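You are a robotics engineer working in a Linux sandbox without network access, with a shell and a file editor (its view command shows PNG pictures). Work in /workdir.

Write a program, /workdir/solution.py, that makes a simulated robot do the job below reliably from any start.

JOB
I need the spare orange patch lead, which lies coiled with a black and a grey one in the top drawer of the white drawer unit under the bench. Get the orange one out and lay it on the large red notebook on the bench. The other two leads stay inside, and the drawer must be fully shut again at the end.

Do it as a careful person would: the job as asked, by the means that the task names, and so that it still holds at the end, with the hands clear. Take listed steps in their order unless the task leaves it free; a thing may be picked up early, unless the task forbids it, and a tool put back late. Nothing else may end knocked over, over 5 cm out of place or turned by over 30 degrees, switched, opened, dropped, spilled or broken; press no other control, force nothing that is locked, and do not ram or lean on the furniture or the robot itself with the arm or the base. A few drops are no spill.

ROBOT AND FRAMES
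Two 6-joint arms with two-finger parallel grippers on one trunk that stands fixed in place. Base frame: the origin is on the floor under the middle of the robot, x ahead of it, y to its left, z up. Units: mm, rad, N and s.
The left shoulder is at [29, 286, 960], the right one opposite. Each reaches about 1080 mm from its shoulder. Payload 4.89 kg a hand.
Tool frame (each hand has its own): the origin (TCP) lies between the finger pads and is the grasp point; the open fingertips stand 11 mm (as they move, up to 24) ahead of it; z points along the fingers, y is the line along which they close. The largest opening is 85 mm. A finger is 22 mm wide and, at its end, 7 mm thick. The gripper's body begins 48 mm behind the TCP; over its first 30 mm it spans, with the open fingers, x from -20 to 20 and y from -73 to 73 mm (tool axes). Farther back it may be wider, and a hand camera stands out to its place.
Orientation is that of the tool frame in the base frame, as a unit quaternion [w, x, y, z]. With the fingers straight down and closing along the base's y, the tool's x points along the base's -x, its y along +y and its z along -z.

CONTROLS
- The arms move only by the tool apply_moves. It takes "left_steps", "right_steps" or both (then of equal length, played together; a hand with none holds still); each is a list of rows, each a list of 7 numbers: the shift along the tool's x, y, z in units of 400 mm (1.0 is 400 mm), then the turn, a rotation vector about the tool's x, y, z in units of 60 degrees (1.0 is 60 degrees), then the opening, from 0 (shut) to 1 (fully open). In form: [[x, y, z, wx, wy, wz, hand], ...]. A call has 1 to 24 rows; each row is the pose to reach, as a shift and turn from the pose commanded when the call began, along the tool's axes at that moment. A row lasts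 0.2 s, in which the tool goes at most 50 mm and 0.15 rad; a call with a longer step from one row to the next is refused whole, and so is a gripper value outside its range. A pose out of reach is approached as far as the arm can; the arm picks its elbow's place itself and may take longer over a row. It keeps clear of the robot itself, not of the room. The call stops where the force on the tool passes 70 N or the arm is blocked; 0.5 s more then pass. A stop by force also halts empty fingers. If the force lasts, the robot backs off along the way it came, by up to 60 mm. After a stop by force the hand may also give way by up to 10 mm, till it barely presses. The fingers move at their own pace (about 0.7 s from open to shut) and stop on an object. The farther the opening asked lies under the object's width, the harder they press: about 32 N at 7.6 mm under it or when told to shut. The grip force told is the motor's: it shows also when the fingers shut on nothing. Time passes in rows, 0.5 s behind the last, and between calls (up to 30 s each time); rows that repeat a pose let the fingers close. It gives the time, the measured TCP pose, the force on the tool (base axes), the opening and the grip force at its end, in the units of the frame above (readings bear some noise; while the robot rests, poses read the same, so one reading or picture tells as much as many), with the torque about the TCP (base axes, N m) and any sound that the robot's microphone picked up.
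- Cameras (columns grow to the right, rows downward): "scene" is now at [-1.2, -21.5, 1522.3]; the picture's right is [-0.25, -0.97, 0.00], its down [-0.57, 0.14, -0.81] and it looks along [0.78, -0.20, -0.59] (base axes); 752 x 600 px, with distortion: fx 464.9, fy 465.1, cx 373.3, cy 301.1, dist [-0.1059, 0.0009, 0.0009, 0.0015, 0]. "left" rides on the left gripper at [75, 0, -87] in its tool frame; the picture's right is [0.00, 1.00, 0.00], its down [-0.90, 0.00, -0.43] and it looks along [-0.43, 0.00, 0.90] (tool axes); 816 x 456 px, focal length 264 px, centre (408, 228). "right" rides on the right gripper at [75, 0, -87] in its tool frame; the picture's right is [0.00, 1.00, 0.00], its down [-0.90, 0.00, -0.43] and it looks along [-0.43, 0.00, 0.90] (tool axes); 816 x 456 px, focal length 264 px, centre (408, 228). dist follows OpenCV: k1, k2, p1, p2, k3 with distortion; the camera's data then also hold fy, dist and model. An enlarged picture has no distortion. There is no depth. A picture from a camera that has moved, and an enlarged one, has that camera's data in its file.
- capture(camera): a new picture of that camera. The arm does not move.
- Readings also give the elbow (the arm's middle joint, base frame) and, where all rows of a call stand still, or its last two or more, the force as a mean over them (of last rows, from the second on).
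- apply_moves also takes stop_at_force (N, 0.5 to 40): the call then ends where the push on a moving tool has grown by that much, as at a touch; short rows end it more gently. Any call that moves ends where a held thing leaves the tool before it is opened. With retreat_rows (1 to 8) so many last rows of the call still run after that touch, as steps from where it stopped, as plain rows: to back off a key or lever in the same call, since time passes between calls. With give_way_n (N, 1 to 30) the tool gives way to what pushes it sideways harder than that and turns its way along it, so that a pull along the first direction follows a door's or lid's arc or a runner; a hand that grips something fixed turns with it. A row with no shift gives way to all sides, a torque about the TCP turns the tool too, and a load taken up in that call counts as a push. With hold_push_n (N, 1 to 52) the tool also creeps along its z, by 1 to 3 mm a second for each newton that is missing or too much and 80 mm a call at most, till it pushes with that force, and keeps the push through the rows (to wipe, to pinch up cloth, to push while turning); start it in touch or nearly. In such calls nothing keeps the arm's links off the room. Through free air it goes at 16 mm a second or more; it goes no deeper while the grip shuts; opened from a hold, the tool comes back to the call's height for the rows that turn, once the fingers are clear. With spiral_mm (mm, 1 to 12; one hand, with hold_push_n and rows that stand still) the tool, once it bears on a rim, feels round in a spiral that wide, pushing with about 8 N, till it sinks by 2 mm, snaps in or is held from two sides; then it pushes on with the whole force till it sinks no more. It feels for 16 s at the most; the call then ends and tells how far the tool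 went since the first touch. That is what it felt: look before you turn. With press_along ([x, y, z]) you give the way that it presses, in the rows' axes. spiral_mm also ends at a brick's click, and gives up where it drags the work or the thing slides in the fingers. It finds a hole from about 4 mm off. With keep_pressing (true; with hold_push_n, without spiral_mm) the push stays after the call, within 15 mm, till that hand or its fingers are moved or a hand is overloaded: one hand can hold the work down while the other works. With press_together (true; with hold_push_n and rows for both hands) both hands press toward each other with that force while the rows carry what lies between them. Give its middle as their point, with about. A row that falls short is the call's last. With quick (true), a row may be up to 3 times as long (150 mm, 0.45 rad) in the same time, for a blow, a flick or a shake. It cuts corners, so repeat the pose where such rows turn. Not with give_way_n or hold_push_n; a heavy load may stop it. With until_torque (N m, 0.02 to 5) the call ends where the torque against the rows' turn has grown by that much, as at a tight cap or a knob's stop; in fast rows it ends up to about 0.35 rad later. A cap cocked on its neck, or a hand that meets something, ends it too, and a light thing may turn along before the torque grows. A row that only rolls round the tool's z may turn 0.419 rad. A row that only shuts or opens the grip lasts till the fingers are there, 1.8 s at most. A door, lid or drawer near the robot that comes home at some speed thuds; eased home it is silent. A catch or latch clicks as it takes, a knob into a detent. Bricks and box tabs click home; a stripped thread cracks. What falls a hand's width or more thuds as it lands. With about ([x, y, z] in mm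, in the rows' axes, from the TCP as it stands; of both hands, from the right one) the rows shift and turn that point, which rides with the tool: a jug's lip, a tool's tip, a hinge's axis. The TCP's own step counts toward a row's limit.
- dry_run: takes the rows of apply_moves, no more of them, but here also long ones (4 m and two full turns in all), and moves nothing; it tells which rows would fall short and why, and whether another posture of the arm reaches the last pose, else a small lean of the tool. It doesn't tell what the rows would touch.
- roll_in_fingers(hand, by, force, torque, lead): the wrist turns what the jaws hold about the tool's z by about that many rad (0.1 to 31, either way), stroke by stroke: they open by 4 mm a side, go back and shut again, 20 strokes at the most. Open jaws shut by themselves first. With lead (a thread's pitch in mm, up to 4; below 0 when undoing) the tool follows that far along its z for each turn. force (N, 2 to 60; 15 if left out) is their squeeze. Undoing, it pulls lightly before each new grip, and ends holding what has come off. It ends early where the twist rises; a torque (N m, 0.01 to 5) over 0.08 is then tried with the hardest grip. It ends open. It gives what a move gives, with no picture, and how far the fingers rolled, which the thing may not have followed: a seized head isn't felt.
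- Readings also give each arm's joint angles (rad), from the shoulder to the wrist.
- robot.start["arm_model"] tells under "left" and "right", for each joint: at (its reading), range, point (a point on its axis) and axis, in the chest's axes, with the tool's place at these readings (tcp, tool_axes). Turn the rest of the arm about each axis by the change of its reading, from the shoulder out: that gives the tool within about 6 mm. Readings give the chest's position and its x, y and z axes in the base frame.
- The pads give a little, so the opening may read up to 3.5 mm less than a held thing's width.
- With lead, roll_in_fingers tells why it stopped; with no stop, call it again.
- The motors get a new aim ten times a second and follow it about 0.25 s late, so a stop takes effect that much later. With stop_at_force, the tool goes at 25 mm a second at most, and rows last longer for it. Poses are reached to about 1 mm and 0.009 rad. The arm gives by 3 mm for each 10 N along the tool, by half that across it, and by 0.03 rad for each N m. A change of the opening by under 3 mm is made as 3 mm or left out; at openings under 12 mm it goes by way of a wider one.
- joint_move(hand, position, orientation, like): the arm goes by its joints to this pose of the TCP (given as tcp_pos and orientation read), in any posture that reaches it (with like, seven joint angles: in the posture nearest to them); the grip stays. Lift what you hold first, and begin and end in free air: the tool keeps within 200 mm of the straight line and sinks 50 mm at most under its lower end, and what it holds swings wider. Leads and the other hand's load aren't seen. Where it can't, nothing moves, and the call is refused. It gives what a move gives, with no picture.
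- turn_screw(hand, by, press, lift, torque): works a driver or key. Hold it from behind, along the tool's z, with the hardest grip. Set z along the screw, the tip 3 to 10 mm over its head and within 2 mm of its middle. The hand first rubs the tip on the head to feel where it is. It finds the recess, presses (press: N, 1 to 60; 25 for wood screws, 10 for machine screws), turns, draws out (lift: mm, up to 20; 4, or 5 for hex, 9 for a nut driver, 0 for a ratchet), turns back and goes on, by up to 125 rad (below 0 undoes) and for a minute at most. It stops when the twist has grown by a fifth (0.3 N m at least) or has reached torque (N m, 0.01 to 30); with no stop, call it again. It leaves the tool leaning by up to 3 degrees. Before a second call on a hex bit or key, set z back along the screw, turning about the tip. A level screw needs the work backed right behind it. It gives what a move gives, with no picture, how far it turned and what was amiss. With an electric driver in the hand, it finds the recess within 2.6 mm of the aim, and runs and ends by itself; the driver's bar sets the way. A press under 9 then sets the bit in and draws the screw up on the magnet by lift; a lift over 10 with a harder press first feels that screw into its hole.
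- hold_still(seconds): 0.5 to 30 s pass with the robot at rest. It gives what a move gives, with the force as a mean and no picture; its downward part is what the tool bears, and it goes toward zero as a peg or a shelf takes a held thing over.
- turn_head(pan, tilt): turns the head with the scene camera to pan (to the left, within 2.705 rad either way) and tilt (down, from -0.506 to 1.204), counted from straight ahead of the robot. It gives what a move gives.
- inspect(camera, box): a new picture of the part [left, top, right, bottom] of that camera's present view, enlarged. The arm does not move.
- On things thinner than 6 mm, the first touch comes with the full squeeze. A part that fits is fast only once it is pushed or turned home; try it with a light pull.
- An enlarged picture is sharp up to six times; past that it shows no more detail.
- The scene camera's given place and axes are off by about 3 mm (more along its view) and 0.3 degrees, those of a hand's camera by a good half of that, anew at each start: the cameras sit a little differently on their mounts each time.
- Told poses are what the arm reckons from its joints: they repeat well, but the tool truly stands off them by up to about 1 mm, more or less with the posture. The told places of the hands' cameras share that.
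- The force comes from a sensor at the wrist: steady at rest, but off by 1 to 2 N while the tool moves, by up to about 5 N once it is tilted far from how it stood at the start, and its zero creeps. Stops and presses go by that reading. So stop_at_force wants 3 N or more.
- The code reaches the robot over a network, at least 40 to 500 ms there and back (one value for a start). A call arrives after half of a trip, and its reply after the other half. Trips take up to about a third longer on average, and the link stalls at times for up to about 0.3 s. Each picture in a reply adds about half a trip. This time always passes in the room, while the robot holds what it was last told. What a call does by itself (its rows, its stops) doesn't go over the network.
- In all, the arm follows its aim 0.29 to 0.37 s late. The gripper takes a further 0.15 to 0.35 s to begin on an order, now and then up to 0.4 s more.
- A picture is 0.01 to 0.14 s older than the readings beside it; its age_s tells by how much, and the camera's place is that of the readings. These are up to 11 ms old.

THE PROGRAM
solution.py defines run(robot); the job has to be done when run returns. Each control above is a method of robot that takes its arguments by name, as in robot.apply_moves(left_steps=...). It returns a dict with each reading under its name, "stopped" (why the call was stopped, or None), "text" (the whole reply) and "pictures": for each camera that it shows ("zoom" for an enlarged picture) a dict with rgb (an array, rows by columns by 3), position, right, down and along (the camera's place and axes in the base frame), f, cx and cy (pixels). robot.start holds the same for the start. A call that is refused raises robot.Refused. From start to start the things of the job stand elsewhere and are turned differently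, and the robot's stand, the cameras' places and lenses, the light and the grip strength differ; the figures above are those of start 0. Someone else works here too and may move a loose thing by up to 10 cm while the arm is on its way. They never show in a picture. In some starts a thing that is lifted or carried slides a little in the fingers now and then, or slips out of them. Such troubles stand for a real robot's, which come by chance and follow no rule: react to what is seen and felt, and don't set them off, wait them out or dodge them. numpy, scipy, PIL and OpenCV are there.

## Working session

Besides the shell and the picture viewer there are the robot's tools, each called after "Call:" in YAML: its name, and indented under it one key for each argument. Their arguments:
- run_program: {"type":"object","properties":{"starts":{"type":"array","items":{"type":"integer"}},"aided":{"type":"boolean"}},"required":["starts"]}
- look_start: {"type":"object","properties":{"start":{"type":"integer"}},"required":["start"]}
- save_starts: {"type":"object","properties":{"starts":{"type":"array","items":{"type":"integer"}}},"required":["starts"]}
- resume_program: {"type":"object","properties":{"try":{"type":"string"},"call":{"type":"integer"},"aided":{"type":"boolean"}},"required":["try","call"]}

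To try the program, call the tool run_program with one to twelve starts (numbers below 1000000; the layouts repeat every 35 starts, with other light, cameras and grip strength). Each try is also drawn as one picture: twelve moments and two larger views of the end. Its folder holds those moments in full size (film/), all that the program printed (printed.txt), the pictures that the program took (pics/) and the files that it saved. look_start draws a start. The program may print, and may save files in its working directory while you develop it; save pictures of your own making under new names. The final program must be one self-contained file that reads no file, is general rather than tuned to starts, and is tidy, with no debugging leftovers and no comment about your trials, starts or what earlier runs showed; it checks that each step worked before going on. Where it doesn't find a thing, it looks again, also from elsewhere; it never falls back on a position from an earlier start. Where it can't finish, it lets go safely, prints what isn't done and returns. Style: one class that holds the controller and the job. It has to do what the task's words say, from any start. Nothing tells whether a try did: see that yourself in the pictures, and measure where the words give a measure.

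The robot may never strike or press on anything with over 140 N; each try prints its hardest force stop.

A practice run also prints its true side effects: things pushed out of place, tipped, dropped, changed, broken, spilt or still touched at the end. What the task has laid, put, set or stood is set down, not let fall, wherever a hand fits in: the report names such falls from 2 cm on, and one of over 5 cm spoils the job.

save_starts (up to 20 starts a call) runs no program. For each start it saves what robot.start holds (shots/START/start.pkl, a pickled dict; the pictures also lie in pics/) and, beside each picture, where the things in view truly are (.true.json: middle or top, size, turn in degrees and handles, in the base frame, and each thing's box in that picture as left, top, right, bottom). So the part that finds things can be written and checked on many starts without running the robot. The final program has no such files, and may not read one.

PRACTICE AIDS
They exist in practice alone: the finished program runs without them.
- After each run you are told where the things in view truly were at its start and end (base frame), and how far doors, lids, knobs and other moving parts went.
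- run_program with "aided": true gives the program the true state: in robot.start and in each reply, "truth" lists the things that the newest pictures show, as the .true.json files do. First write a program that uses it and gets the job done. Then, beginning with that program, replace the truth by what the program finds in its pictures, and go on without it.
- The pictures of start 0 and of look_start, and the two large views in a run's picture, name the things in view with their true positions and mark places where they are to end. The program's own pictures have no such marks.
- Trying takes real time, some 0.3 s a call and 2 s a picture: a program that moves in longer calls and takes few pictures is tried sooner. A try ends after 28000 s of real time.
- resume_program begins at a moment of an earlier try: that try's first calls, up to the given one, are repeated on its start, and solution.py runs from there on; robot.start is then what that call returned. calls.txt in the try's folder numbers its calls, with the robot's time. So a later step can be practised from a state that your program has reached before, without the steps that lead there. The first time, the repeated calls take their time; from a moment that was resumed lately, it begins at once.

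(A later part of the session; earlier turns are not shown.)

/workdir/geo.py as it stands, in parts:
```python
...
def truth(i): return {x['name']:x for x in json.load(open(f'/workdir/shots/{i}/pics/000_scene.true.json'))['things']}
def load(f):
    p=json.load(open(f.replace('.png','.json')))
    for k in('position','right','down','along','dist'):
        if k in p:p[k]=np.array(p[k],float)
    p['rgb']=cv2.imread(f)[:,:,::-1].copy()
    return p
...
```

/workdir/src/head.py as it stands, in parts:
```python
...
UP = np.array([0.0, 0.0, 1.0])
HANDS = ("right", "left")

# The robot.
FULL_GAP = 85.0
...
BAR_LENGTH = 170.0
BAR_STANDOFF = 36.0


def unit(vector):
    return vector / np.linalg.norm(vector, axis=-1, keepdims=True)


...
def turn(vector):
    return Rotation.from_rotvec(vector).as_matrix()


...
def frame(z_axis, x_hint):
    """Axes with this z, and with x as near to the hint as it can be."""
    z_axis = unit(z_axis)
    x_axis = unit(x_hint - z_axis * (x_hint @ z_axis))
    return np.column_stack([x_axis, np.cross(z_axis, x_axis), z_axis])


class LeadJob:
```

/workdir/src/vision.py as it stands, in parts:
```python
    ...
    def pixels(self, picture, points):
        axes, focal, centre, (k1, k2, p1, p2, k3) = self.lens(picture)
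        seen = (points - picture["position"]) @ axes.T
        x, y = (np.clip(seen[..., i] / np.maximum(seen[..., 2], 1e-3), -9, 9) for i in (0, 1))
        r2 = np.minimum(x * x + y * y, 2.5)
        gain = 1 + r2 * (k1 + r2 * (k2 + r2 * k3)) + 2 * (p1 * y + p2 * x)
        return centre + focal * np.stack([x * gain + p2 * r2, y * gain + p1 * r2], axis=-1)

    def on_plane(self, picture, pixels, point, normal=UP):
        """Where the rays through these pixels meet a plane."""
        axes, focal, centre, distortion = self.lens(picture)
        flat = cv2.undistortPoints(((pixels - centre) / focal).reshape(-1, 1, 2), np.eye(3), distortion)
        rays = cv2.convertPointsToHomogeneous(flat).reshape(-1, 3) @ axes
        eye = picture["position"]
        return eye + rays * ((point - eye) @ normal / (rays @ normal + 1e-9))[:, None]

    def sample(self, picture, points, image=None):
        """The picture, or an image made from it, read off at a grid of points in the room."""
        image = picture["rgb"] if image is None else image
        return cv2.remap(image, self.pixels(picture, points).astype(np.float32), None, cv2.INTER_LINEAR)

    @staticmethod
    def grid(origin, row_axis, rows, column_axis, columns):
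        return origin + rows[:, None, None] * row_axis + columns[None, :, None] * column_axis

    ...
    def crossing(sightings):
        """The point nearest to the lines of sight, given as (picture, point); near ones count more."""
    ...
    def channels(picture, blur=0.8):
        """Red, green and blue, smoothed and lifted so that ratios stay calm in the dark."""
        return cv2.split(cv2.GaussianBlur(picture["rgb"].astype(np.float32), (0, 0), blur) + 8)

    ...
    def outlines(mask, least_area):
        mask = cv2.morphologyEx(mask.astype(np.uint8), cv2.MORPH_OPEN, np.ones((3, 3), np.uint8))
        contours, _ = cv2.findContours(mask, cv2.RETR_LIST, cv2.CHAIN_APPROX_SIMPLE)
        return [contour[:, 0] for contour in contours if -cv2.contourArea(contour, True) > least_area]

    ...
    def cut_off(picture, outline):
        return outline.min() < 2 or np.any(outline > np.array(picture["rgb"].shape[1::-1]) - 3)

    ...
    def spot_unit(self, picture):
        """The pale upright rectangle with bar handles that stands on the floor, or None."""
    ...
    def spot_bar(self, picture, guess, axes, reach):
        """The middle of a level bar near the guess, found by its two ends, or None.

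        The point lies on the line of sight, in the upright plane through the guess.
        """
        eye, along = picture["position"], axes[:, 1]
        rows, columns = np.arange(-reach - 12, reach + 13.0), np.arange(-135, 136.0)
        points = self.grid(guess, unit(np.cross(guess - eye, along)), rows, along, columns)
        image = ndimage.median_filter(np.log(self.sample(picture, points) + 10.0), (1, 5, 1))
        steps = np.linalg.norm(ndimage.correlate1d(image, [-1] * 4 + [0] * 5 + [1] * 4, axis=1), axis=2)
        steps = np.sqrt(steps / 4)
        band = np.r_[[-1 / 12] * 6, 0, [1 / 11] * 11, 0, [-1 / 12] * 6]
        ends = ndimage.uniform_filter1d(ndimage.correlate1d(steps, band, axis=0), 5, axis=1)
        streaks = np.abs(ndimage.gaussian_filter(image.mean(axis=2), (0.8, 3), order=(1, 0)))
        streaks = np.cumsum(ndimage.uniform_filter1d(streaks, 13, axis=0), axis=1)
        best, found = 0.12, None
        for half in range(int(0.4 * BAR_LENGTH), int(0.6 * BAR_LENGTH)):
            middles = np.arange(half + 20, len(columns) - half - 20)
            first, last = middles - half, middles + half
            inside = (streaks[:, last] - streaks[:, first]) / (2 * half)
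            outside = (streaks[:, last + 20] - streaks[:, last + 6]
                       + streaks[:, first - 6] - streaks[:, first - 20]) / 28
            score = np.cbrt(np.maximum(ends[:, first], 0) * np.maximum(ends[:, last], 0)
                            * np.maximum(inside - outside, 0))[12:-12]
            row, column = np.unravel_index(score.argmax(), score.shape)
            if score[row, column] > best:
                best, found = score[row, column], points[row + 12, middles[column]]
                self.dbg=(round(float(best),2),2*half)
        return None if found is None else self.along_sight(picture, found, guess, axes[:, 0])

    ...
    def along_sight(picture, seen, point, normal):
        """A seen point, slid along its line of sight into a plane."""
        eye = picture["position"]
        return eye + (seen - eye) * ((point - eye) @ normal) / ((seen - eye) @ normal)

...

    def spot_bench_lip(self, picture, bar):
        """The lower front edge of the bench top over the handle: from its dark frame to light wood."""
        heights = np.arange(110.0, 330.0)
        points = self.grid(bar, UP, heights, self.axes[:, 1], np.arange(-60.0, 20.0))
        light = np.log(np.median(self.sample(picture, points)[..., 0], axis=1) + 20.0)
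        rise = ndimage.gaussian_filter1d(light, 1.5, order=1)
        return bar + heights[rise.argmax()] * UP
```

View /workdir/tmp/a.png

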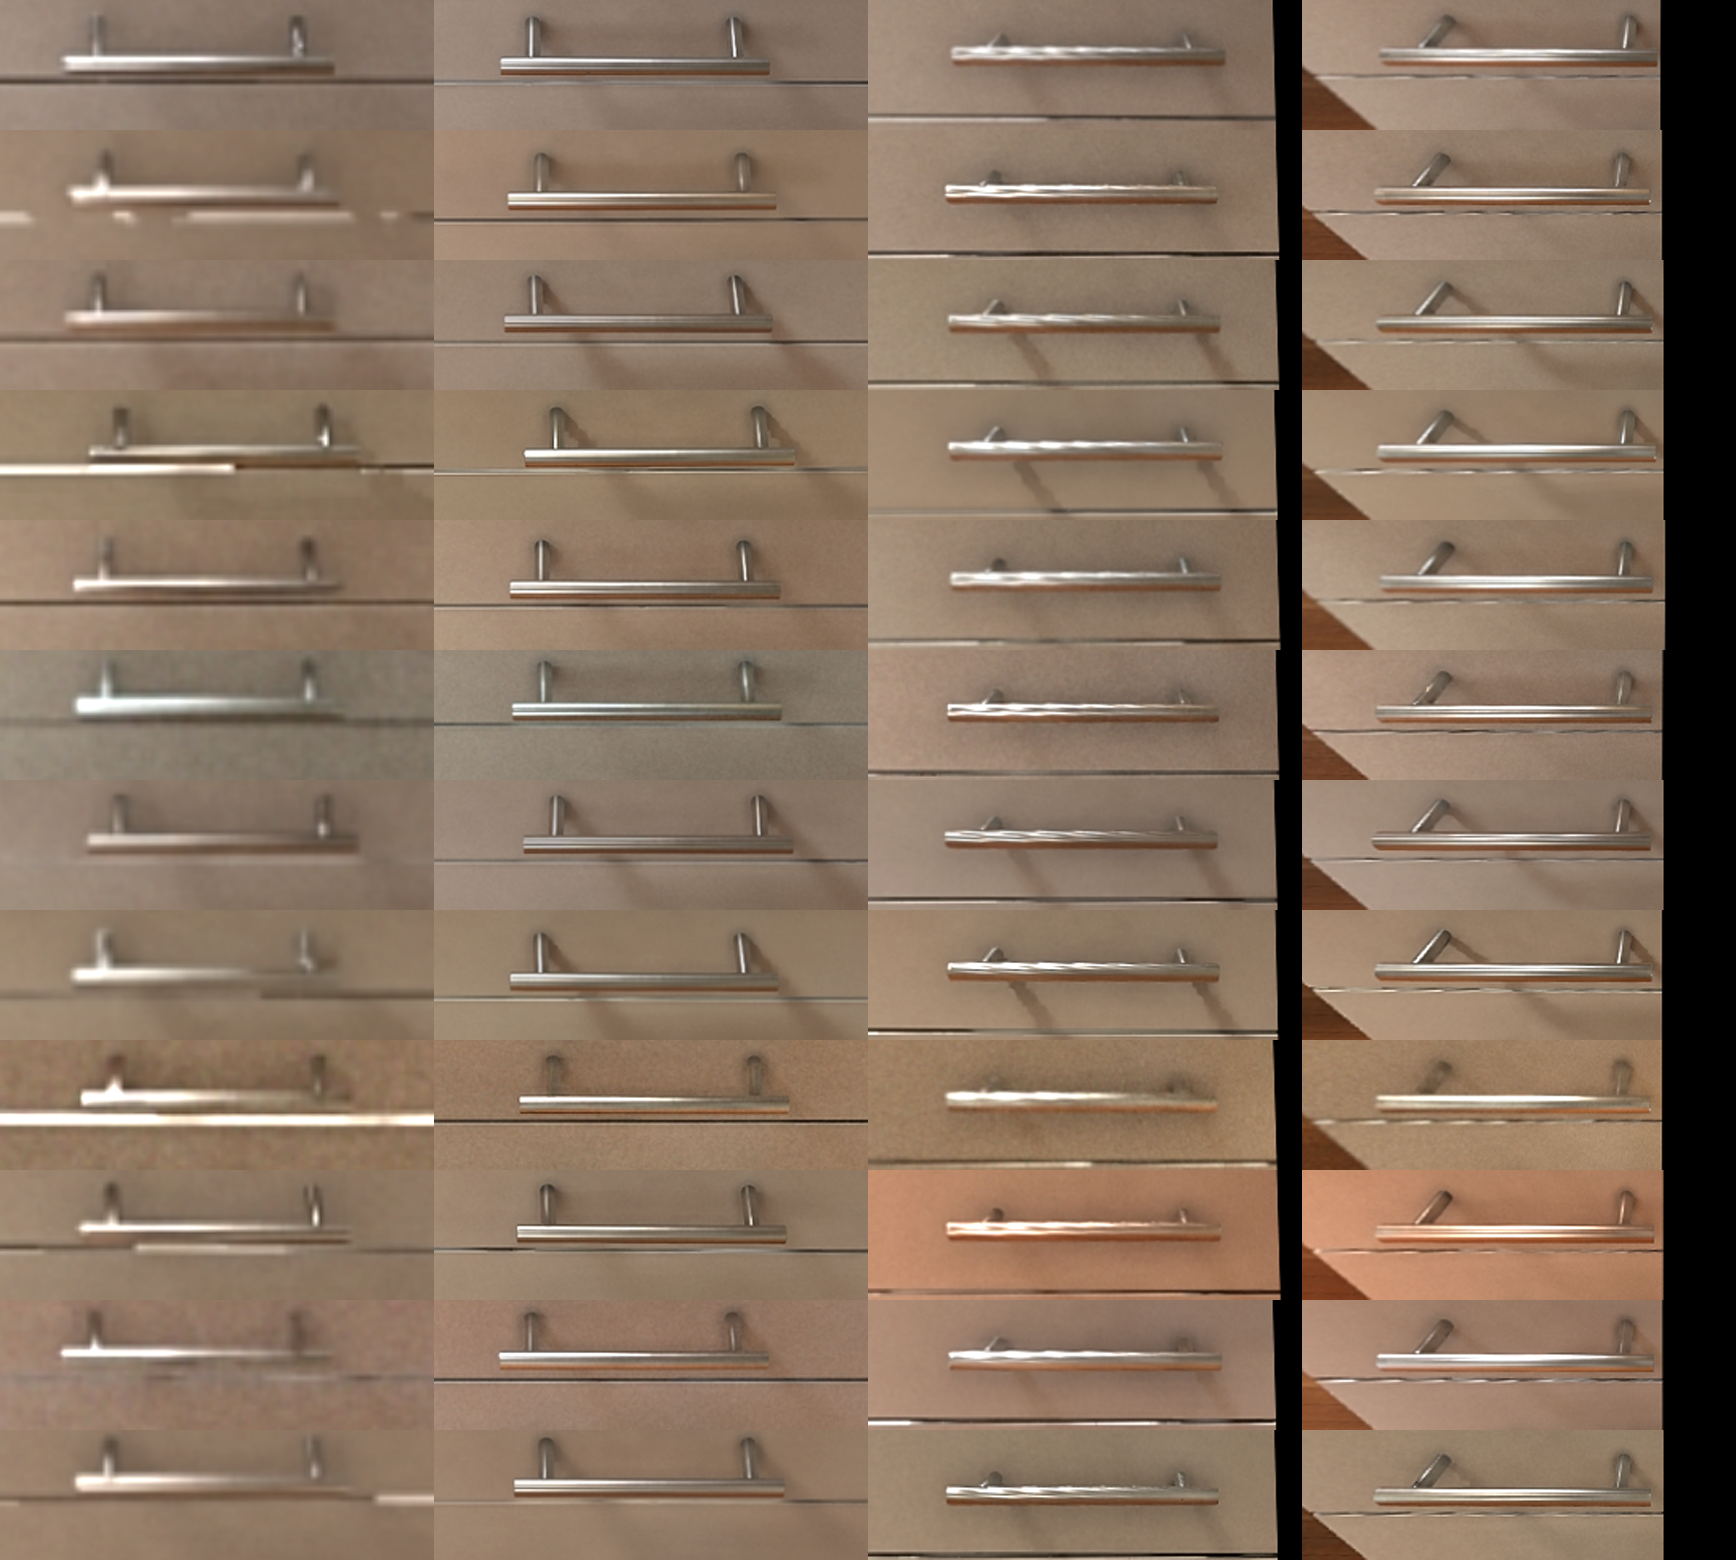

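```bash
cd /workdir && python - <<'EOF'
s=open('src/vision.py').read()
s=s.replace("""        return cv2.remap(image, self.pixels(picture, points).astype(np.float32), None, cv2.INTER_LINEAR)
""","""        return cv2.remap(image, self.pixels(picture, points).astype(np.float32), None,
                         cv2.INTER_LINEAR, borderMode=cv2.BORDER_REPLICATE)
""")
s=s.replace("best, found = 0.12, None","best, found = 0.14, None").replace("range(int(0.4 * BAR_LENGTH), int(0.6 * BAR_LENGTH))","range(int(0.45 * BAR_LENGTH), int(0.56 * BAR_LENGTH))")
s=s[:s.index("    def spot_bench_lip")]
s+='''    def spot_bench_edge(self, picture, bar, top):
        """How far ahead the bench's top begins: the sharpest rise in light above the handle."""
        ahead = np.arange(-200.0, 150.0)
        points = self.grid(np.r_[bar[:2], top], self.axes[:, 0], ahead,
                           self.axes[:, 1], np.arange(-200.0, 400.0, 4))
        light = np.median(self.sample(picture, points).mean(axis=2), axis=1)
        return bar @ self.axes[:, 0] + ahead[ndimage.gaussian_filter1d(light, 3, order=1).argmax()]

    # ------------------------------------------------------------------ finding the loose things

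    def spot_notebook(self, picture, height, slack):
        """The best red rectangle of the notebook's size that lies flat at this height, or None."""
        red, green, blue = self.channels(picture)
        redness = np.log(red * blue / green**2)
        found = []
        for least in np.arange(-0.1, 0.9, 0.05):
            for outline in self.outlines((redness > least) & (red > 1.1 * np.maximum(green, blue)), 300):
                flat = self.on_plane(picture, outline, height * UP)[:, :2].astype(np.float32)
                centre, size, angle = cv2.minAreaRect(flat)
                misfit = np.abs(np.sort(size) / NOTEBOOK_SIZE - 1).max()
                fill = cv2.contourArea(cv2.convexHull(flat)) / (np.prod(size) + 1)
                if misfit < slack and fill > 0.85 and not self.cut_off(picture, outline):
                    found.append({"centre": np.r_[centre, height], "size": np.array(size), "fill": fill,
                                  "axes": turn(np.radians(angle) * UP)})
        return max(found, key=lambda notebook: notebook["fill"], default=None)

    def orangeness(self, picture):
        red, green, blue = self.channels(picture, 0.6)
        return np.log(np.minimum(green, 0.85 * red) / blue)

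    def darkness(self, picture):
        return -np.log(self.channels(picture, 0.6)[0])

    def spot_rings(self, picture, image, middle, reach):
        """Middles of the coil-sized rings in an image, on the level of a point, the plainest first."""
        span = np.arange(-reach, reach, 2.0)
        points = self.grid(middle, self.axes[:, 0], span, self.axes[:, 1], span)
        plan = cv2.GaussianBlur(self.sample(picture, points, image), (0, 0), 1.0)
        crest = cv2.dilate(plan, np.ones((3, 3), np.uint8))
        votes = 0
        for spoke in SPOKES[:, :2]:
            on, inside, outside = (
                np.roll(layer, np.round(-spoke * (COIL_RADIUS + off) / 2).astype(int), axis=(0, 1))
                for layer, off in ((crest, 0), (plan, -24), (plan, 22)))
            votes += np.clip((on - np.maximum(inside, outside) - 0.1) / 0.2, 0, 1) / len(SPOKES)
        votes = cv2.GaussianBlur(votes, (0, 0), 1.5)
        peaks = (votes == ndimage.maximum_filter(votes, 41)) & (votes > 0.35)
        self.dbg = np.sort(votes[votes == ndimage.maximum_filter(votes, 41)])[::-1][:4]
        return list(points[peaks][np.argsort(-votes[peaks])])

    def ring_marks(self, picture, centre, normal):
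        """Points on the middle of the orange wall, all round a ring that is roughly known."""
        radii = COIL_RADIUS + np.arange(-30.0, 31.0)
        spokes = SPOKES @ frame(normal, self.axes[:, 0]).T
        cuts = self.sample(picture, centre + radii[:, None] * spokes[:, None], self.orangeness(picture))
        cuts = cuts - np.maximum(cuts[:, :8].min(axis=1), cuts[:, -8:].min(axis=1))[:, None]
        wall = cuts > np.maximum(0.45 * cuts.max(axis=1, keepdims=True), 0.2)
        plain = (wall.sum(axis=1) >= 6) & (wall.sum(axis=1) <= 36)
        return centre + spokes[plain] * (wall[plain] @ radii / wall[plain].sum(axis=1))[:, None]

    def fit_ring(self, pictures, centre):
        """Middle and axis of the orange coil from several views of it, or None if they don't agree."""
        def misses(ring):
            middle, normal = ring[:3], unit(np.r_[ring[3:], 1])
            marks = [self.along_sight(picture, seen, middle, normal) for picture, seen in sightings]
            return np.r_[np.linalg.norm(np.vstack(marks) - middle, axis=1) - COIL_RADIUS,
                         10 * ring[3:], 0.05 * (middle - centre)]

        ring = np.r_[centre, 0, 0]
        for _ in range(3):
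            sightings = [(picture, self.ring_marks(picture, ring[:3], np.r_[ring[3:], 1]))
                         for picture in pictures]
            ring = least_squares(misses, ring, loss="soft_l1", f_scale=2.0, x_scale=[1, 1, 1, 0.02, 0.02]).x
        self.dbg = [len(s[1]) for s in sightings], float(np.round(np.median(np.abs(misses(ring))), 1))
        if np.sum(np.abs(misses(ring)[:-5]) < 6) < len(SPOKES) / 2:
            return None
        return {"centre": ring[:3], "normal": unit(np.r_[ring[3:], 1])}
'''
s=s.replace('''        """A seen point, slid along its line of sight into a plane."""
        eye = picture["position"]
        return eye + (seen - eye) * ((point - eye) @ normal) / ((seen - eye) @ normal)''','''        """Seen points, slid along their lines of sight into a plane."""
        eye = picture["position"]
        return eye + (seen - eye) * ((point - eye) @ normal) / ((seen - eye) @ normal[:, None] + 1e-9)''')
open('src/vision.py','w').write(s)
h=open('src/head.py').read()
h=h.replace('HANDS = ("right", "left")\n','''HANDS = ("right", "left")
SPOKES = np.array([(np.cos(angle), np.sin(angle), 0.0) for angle in np.radians(range(0, 360, 10))])
''')
h=h.replace("BAR_STANDOFF = 36.0\n","""BAR_STANDOFF = 36.0
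NOTEBOOK_SIZE = np.array([155.0, 210.0])
NOTEBOOK_THICKNESS = 13.0
COIL_RADIUS = 52.5
COIL_HEIGHT = 18.0
""")
open('src/head.py','w').write(h)
EOF
cat > tv.py <<'EOF'
import sys,glob,re,time
exec(''.join(open(f'/workdir/src/{n}.py').read() for n in('head','motion','vision')))
import geo
np.set_printoptions(suppress=True,precision=1,linewidth=200)
j=LeadJob();j.axes=np.eye(3)
for d in sorted(glob.glob('runs/010_*')):
    i=int(d.split('start')[1]);T=geo.truth(i);H=np.array(T['top pedestal drawer']['handles'][0]);N=np.array(T['notebook']['centre']);N[2]=773
    P=[geo.load(f) for f in sorted(glob.glob(d+'/pics/*.png'))[3:]]
    f=j.spot_unit(P[1]);g=f['bar'];S=[(P[1],g)];out=[g-H]
    for p in(P[7],P[8]):
        b=j.spot_bar(p,g,j.axes,45)
        if b is None:out.append(None);continue
        S.append((p,b));g=j.crossing(S);out+=[g-H,j.dbg]
    print(i,*out,'edge %.0f'%(j.spot_bench_edge(P[0],H,760)-H[0]))
    t=time.time()
    nb=[j.spot_notebook(p,773,.25) for p in (P[0],P[2],P[4],P[6])]
    print('   nb',*[None if n is None else np.r_[(n['centre']-N)[:2],np.sort(n['size']),n['fill']*100] for n in nb],'%.1fs'%(time.time()-t))
    if len(P)>16:
        t=time.time();M=np.r_[H[0]-200,H[1],499];out=[]
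        for p in (P[10],P[11],P[13],P[15]):
            r=j.spot_rings(p,j.orangeness(p),M,400);out+=[r[0] if r else None,j.dbg[:2]*100]
        print('   ring',*out,'%.1fs'%(time.time()-t))
        r=j.fit_ring([P[11],P[13],P[15]],out[2]);print('   fit',r['centre'],r['normal']*57,j.dbg,'dark',len(j.spot_rings(P[11],j.darkness(P[11]),M,400)),j.dbg*100)
EOF
python tv.py; cat runs/010_start6/printed.txt; ls runs/010_start6
```

```text
1 [ 4.1  9.3 -5.9] [-1.9 -2.4  5.3] (0.24, 176) [ 0.9 -1.7  4.9] (0.21, 166) edge -17
   nb [ -9.    7.5 147.9 218.7  97.8] [ -4.1   9.5 150.5 209.9  99.3] [ -6.4 -12.9 148.8 209.6  98.9] [-10.    6.1 147.4 203.8  99.2] 0.2s
   ring [ 711. -152.  499.] [98.9 28.1] [ 709. -154.  499.] [97.2 26.5] [ 715. -162.  499.] [71.6 36. ] [ 707. -164.  499.] [97.  24.1] 0.2s
   fit [ 708.4 -159.3  500.4] [ 0.3  1.9 57. ] ([35, 25, 35], 2.9) dark 8 [100.   99.8  94.3  62. ]
11 [-5.8  6.7 -0.5] [-6.4  1.9  1.8] (0.23, 166) [-2.8  2.4  0.7] (0.19, 162) edge -23
   nb [-10.3   6.1 150.  226.2  95.8] [ -9.6   7.1 147.5 209.2  99.3] [  1.7   4.2 154.7 218.7  97.6] [ -5.9   7.2 145.7 205.8  98.1] 0.2s
   ring [ 739. -112.  499.] [87.9 34.5] [ 735. -112.  499.] [97.1 40.6] [ 741. -110.  499.] [64.6 20. ] [ 741. -120.  499.] [96.8 24. ] 0.2s
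   fit [ 737.6 -114.4  501.7] [-0.7  1.8 57. ] ([35, 22, 34], 1.8) dark 9 [100.   99.9  96.3  56.9]
17 [ 6.2  5.  -5. ] [ 5.5  0.2 -1.7] (0.25, 174) [-3.6  0.7  2.7] (0.22, 174) edge -17
   nb [ -2.6   7.7 154.3 207.3  97.5] [ -7.7   6.3 162.5 209.8  99.6] [ -6.1  -6.7 147.5 208.6  98.9] [-11.9  11.8 140.3 199.5  98.3] 0.2s
   ring [ 743. -208.  499.] [98.6 25.1] [ 739. -210.  499.] [97.8 26.1] [ 741. -214.  499.] [75.4 34.9] [ 737. -216.  499.] [98.1 24.6] 0.2s
   fit [ 738.  -213.5  500.4] [ 0.5  1.6 57. ] ([35, 27, 35], 2.0) dark 8 [99.9 99.1 98.4 41.7]
19 [  4.3 -12.   -8.5] [-10.7  -3.3   6.3] (0.18, 178) [-4.4 -2.2  4.9] (0.19, 160) edge -19
   nb [-17.1  -7.5 165.1 211.4  95.5] [-15.   -5.5 161.3 216.   98.8] [ -2.6  -3.  151.8 214.3  98.5] [ -8.4   0.9 149.6 209.6  99.3] 0.2s
   ring [ 711. -176.  499.] [98.5 27.5] [ 709. -178.  499.] [97.3 33.4] [ 715. -168.  499.] [64.6 22.9] [ 709. -178.  499.] [97.  21.3] 0.2s
   fit [ 709.  -175.9  500.5] [-1.3  0.9 57. ] ([34, 21, 35], 1.4) dark 9 [100.   94.4  94.1  40. ]
2 [-0.6  2.3 -4.4] [-6.  -2.   3.7] (0.21, 172) [-4.1 -1.   4. ] (0.19, 160) edge -19
   nb [-16.8   1.9 167.3 217.3  95.1] [-14.9   3.  160.2 218.6  99. ] [ -6.1  -7.5 148.5 209.7  98.2] [ -7.6   3.8 142.2 204.9  98.6] 0.2s
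   ring [ 773. -166.  499.] [98.  30.3] [ 769. -168.  499.] [97.8 33.3] [ 779. -166.  499.] [68.9 22.6] [ 775. -172.  499.] [97.5 22.8] 0.2s
   fit [ 773.4 -169.6  500.4] [-0.8  1.1 57. ] ([35, 24, 35], 2.0) dark 9 [99.9 93.9 87.2 42.5]
3 [ 7.9  2.2 -7. ] [2.7 0.7 0. ] (0.28, 176) [-2.6  0.7  2.3] (0.22, 170) edge -13
   nb [ -5.2   3.3 161.1 219.5  97. ] [ -8.    3.  160.4 218.3  98.9] [ -3.2   1.7 150.4 214.1  99.2] [-10.6  13.9 144.2 203.5  98.7] 0.2s
   ring [ 717. -166.  499.] [95.9 30.6] [ 713. -166.  499.] [97.6 34.5] [ 713. -162.  499.] [67.4 23.2] [ 711. -166.  499.] [97.1 24.5] 0.3s
   fit [ 711.9 -165.8  499. ] [-0.9  0.5 57. ] ([35, 22, 35], 0.9) dark 7 [100.   98.7  91.8  40.4]
4 [ -0.6 -11.4   0.1] [-9.3 -1.2  6.4] (0.27, 170) [-3.7  0.2  5.6] (0.2, 164) edge -15
   nb [ -4.8  -2.6 146.2 213.1  97.5] [ -2.7  -2.9 150.8 210.7  99.7] [  7.    8.8 153.1 226.5  97.8] [-12.   18.1 139.8 203.5  99. ] 0.2s
   ring [ 713. -122.  499.] [97.5 38.3] [ 711. -124.  499.] [98.2 36.7] [ 715. -112.  499.] [64.5 21.9] [ 713. -114.  499.] [96.9 22.9] 0.2s
   fit [ 713.4 -119.7  496.8] [-2.1 -0.9 57. ] ([35, 21, 33], 2.2) dark 13 [100.   99.8  97.2  61.3]
5 [-1.6 -0.8 -5.9] [-10.7  -1.7   5.6] (0.26, 170) [-5.3 -0.4  4.9] (0.18, 160) edge -23
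   nb [-12.    7.7 146.5 207.6  97.8] [-10.2   6.9 147.7 207.5  99.8] [ -3.9  -6.3 179.4 219.2  91.8] [-17.2  34.3 145.3 199.4  98.5] 0.2s
   ring [ 683. -200.  499.] [97.6 28.4] [ 679. -202.  499.] [97.4 27.7] [ 687. -200.  499.] [94.  41.5] [ 687. -194.  499.] [97.7 23.6] 0.2s
   fit [ 687.8 -202.   493.7] [-1.7  0.2 57. ] ([35, 29, 35], 1.5) dark 8 [99.3 96.7 88.6 44.4]
6 [ 11.7  -2.7 -13.5] [-15.6  10.5  11.6] (0.16, 152) [2.2 7.  0.4] (0.2, 154) edge -16
   nb [-10.9  -3.6 171.5 220.2  94.8] [-12.5  -4.9 162.5 221.7  98.7] [ -2.6   0.6 150.9 217.9  98.2] [ -8.9   3.  146.1 205.9  98.9] 0.2s
   ring [ 739. -114.  499.] [93.4 34.2] [ 737. -116.  499.] [92.9 50.5] [ 741. -108.  499.] [69.2 23.1] [ 735. -114.  499.] [98.  22.1] 0.2s
   fit [ 736.4 -114.8  500.3] [-1.8 -0.8 57. ] ([32, 24, 35], 1.0) dark 11 [98.8 93.9 82.9 46.6]
7 [ 3.  -1.4 -3. ] [-1.1 -0.9  1.6] (0.23, 172) [-2.8 -0.4  2.9] (0.23, 170) edge -16
   nb [ -7.3   0.6 157.  216.5  97.9] [-10.7  -2.  161.6 214.7  99.4] [ -4.4  -3.3 154.9 211.   99.1] [ -8.8   9.3 147.5 206.5  99. ] 0.2s
   ring [ 699. -212.  499.] [99.4 27. ] [ 697. -214.  499.] [98.1 27.3] [ 699. -210.  499.] [77.3 20.8] [ 697. -214.  499.] [97.1 23.3] 0.2s
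   fit [ 697.6 -213.   499. ] [-0.8  0.8 57. ] ([35, 25, 35], 0.5) dark 7 [99.9 96.4 95.  46.2]
8 [ 9.3  7.2 -5. ] [ 8.  -0.4 -0.5] (0.19, 178) [-2.6 -0.3  4.1] (0.19, 176) edge -12
   nb [ -1.6  12.2 160.5 233.9  93.2] [ -1.   11.3 149.7 213.2  99.2] [ -9.2  -5.9 145.8 206.4  98.9] [ -9.6  11.9 143.4 208.4  97.9] 0.2s
   ring [ 747. -162.  499.] [98.9 24.5] [ 743. -164.  499.] [98.9 23.3] [ 743. -170.  499.] [67.6 41. ] [ 739. -170.  499.] [97.6 21.1] 0.2s
   fit [ 741.4 -168.5  499.3] [ 0.6  2.3 57. ] ([36, 25, 35], 2.4) dark 7 [100.   99.7  95.5  50.1]
9 [10.5 -6.6 -7. ] [ 4.4  0.1 -2.6] (0.25, 178) [-4.6  0.5  1.8] (0.21, 174) edge -9
   nb [  3.8   4.9 160.  231.6  98.4] [  6.5   2.6 150.  211.6  99.7] [ -5.4  -3.5 172.3 215.3  92.2] [-16.9  24.6 146.1 204.3  99. ] 0.2s
   ring [ 717. -174.  499.] [89.1 29.1] [ 717. -174.  499.] [92.9 33.4] [ 711. -166.  499.] [66.6 22.9] [ 707. -164.  499.] [96.7 24.6] 0.2s
   fit [ 710.5 -169.5  498.1] [-3.3  0.6 56.9] ([31, 23, 34], 2.4) dark 8 [99.9 94.3 77.2 44.1]
v1 12.0 [634.   25.3 586.4] [-1.   0.3  0.4] [-2.2  3.  -1.5] 85.2 None []
v2 13.8 [775.4 -12.9 605.1] [-0.8  0.7  0.3] [-1.   3.  -1.6] 85.2 None []
in 19.4 [864.6 -19.1 516.1] [-0.4  0.9  0.1] [-1.   2.6 -1.6] 36.4 None []
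grip 20.9 [864.8 -19.1 516.4] [-0.2  0.9  0.4] [0.2 2.8 0.1] 11.6 None []
pull 23.2 [825.6 -19.1 516.6] [0.6 0.9 0.6] [ 2.9  2.1 -1.6] 11.6 None []
pull 27.9 [470.6 -19.5 516.6] [0.6 0.5 0.6] [ 2.7  1.9 -1.2] 11.6 None []
pull 30.6 [430.5 -19.4 516.8] [0.5 0.6 0.8] [ 3.9  4.2 -1.4] 11.6 None []
LEAD [309.5 -93.  -17. ] [119.0, 118.0, 18.0] 119.0
LEAD [181.5  88.  -17. ] [119.0, 115.0, 18.0] -90.0
LEAD [412.5  79.  -17. ] [122.0, 119.0, 18.0] 10.0
calls.txt
film
film.png
pics
printed.txt
solution.py
```

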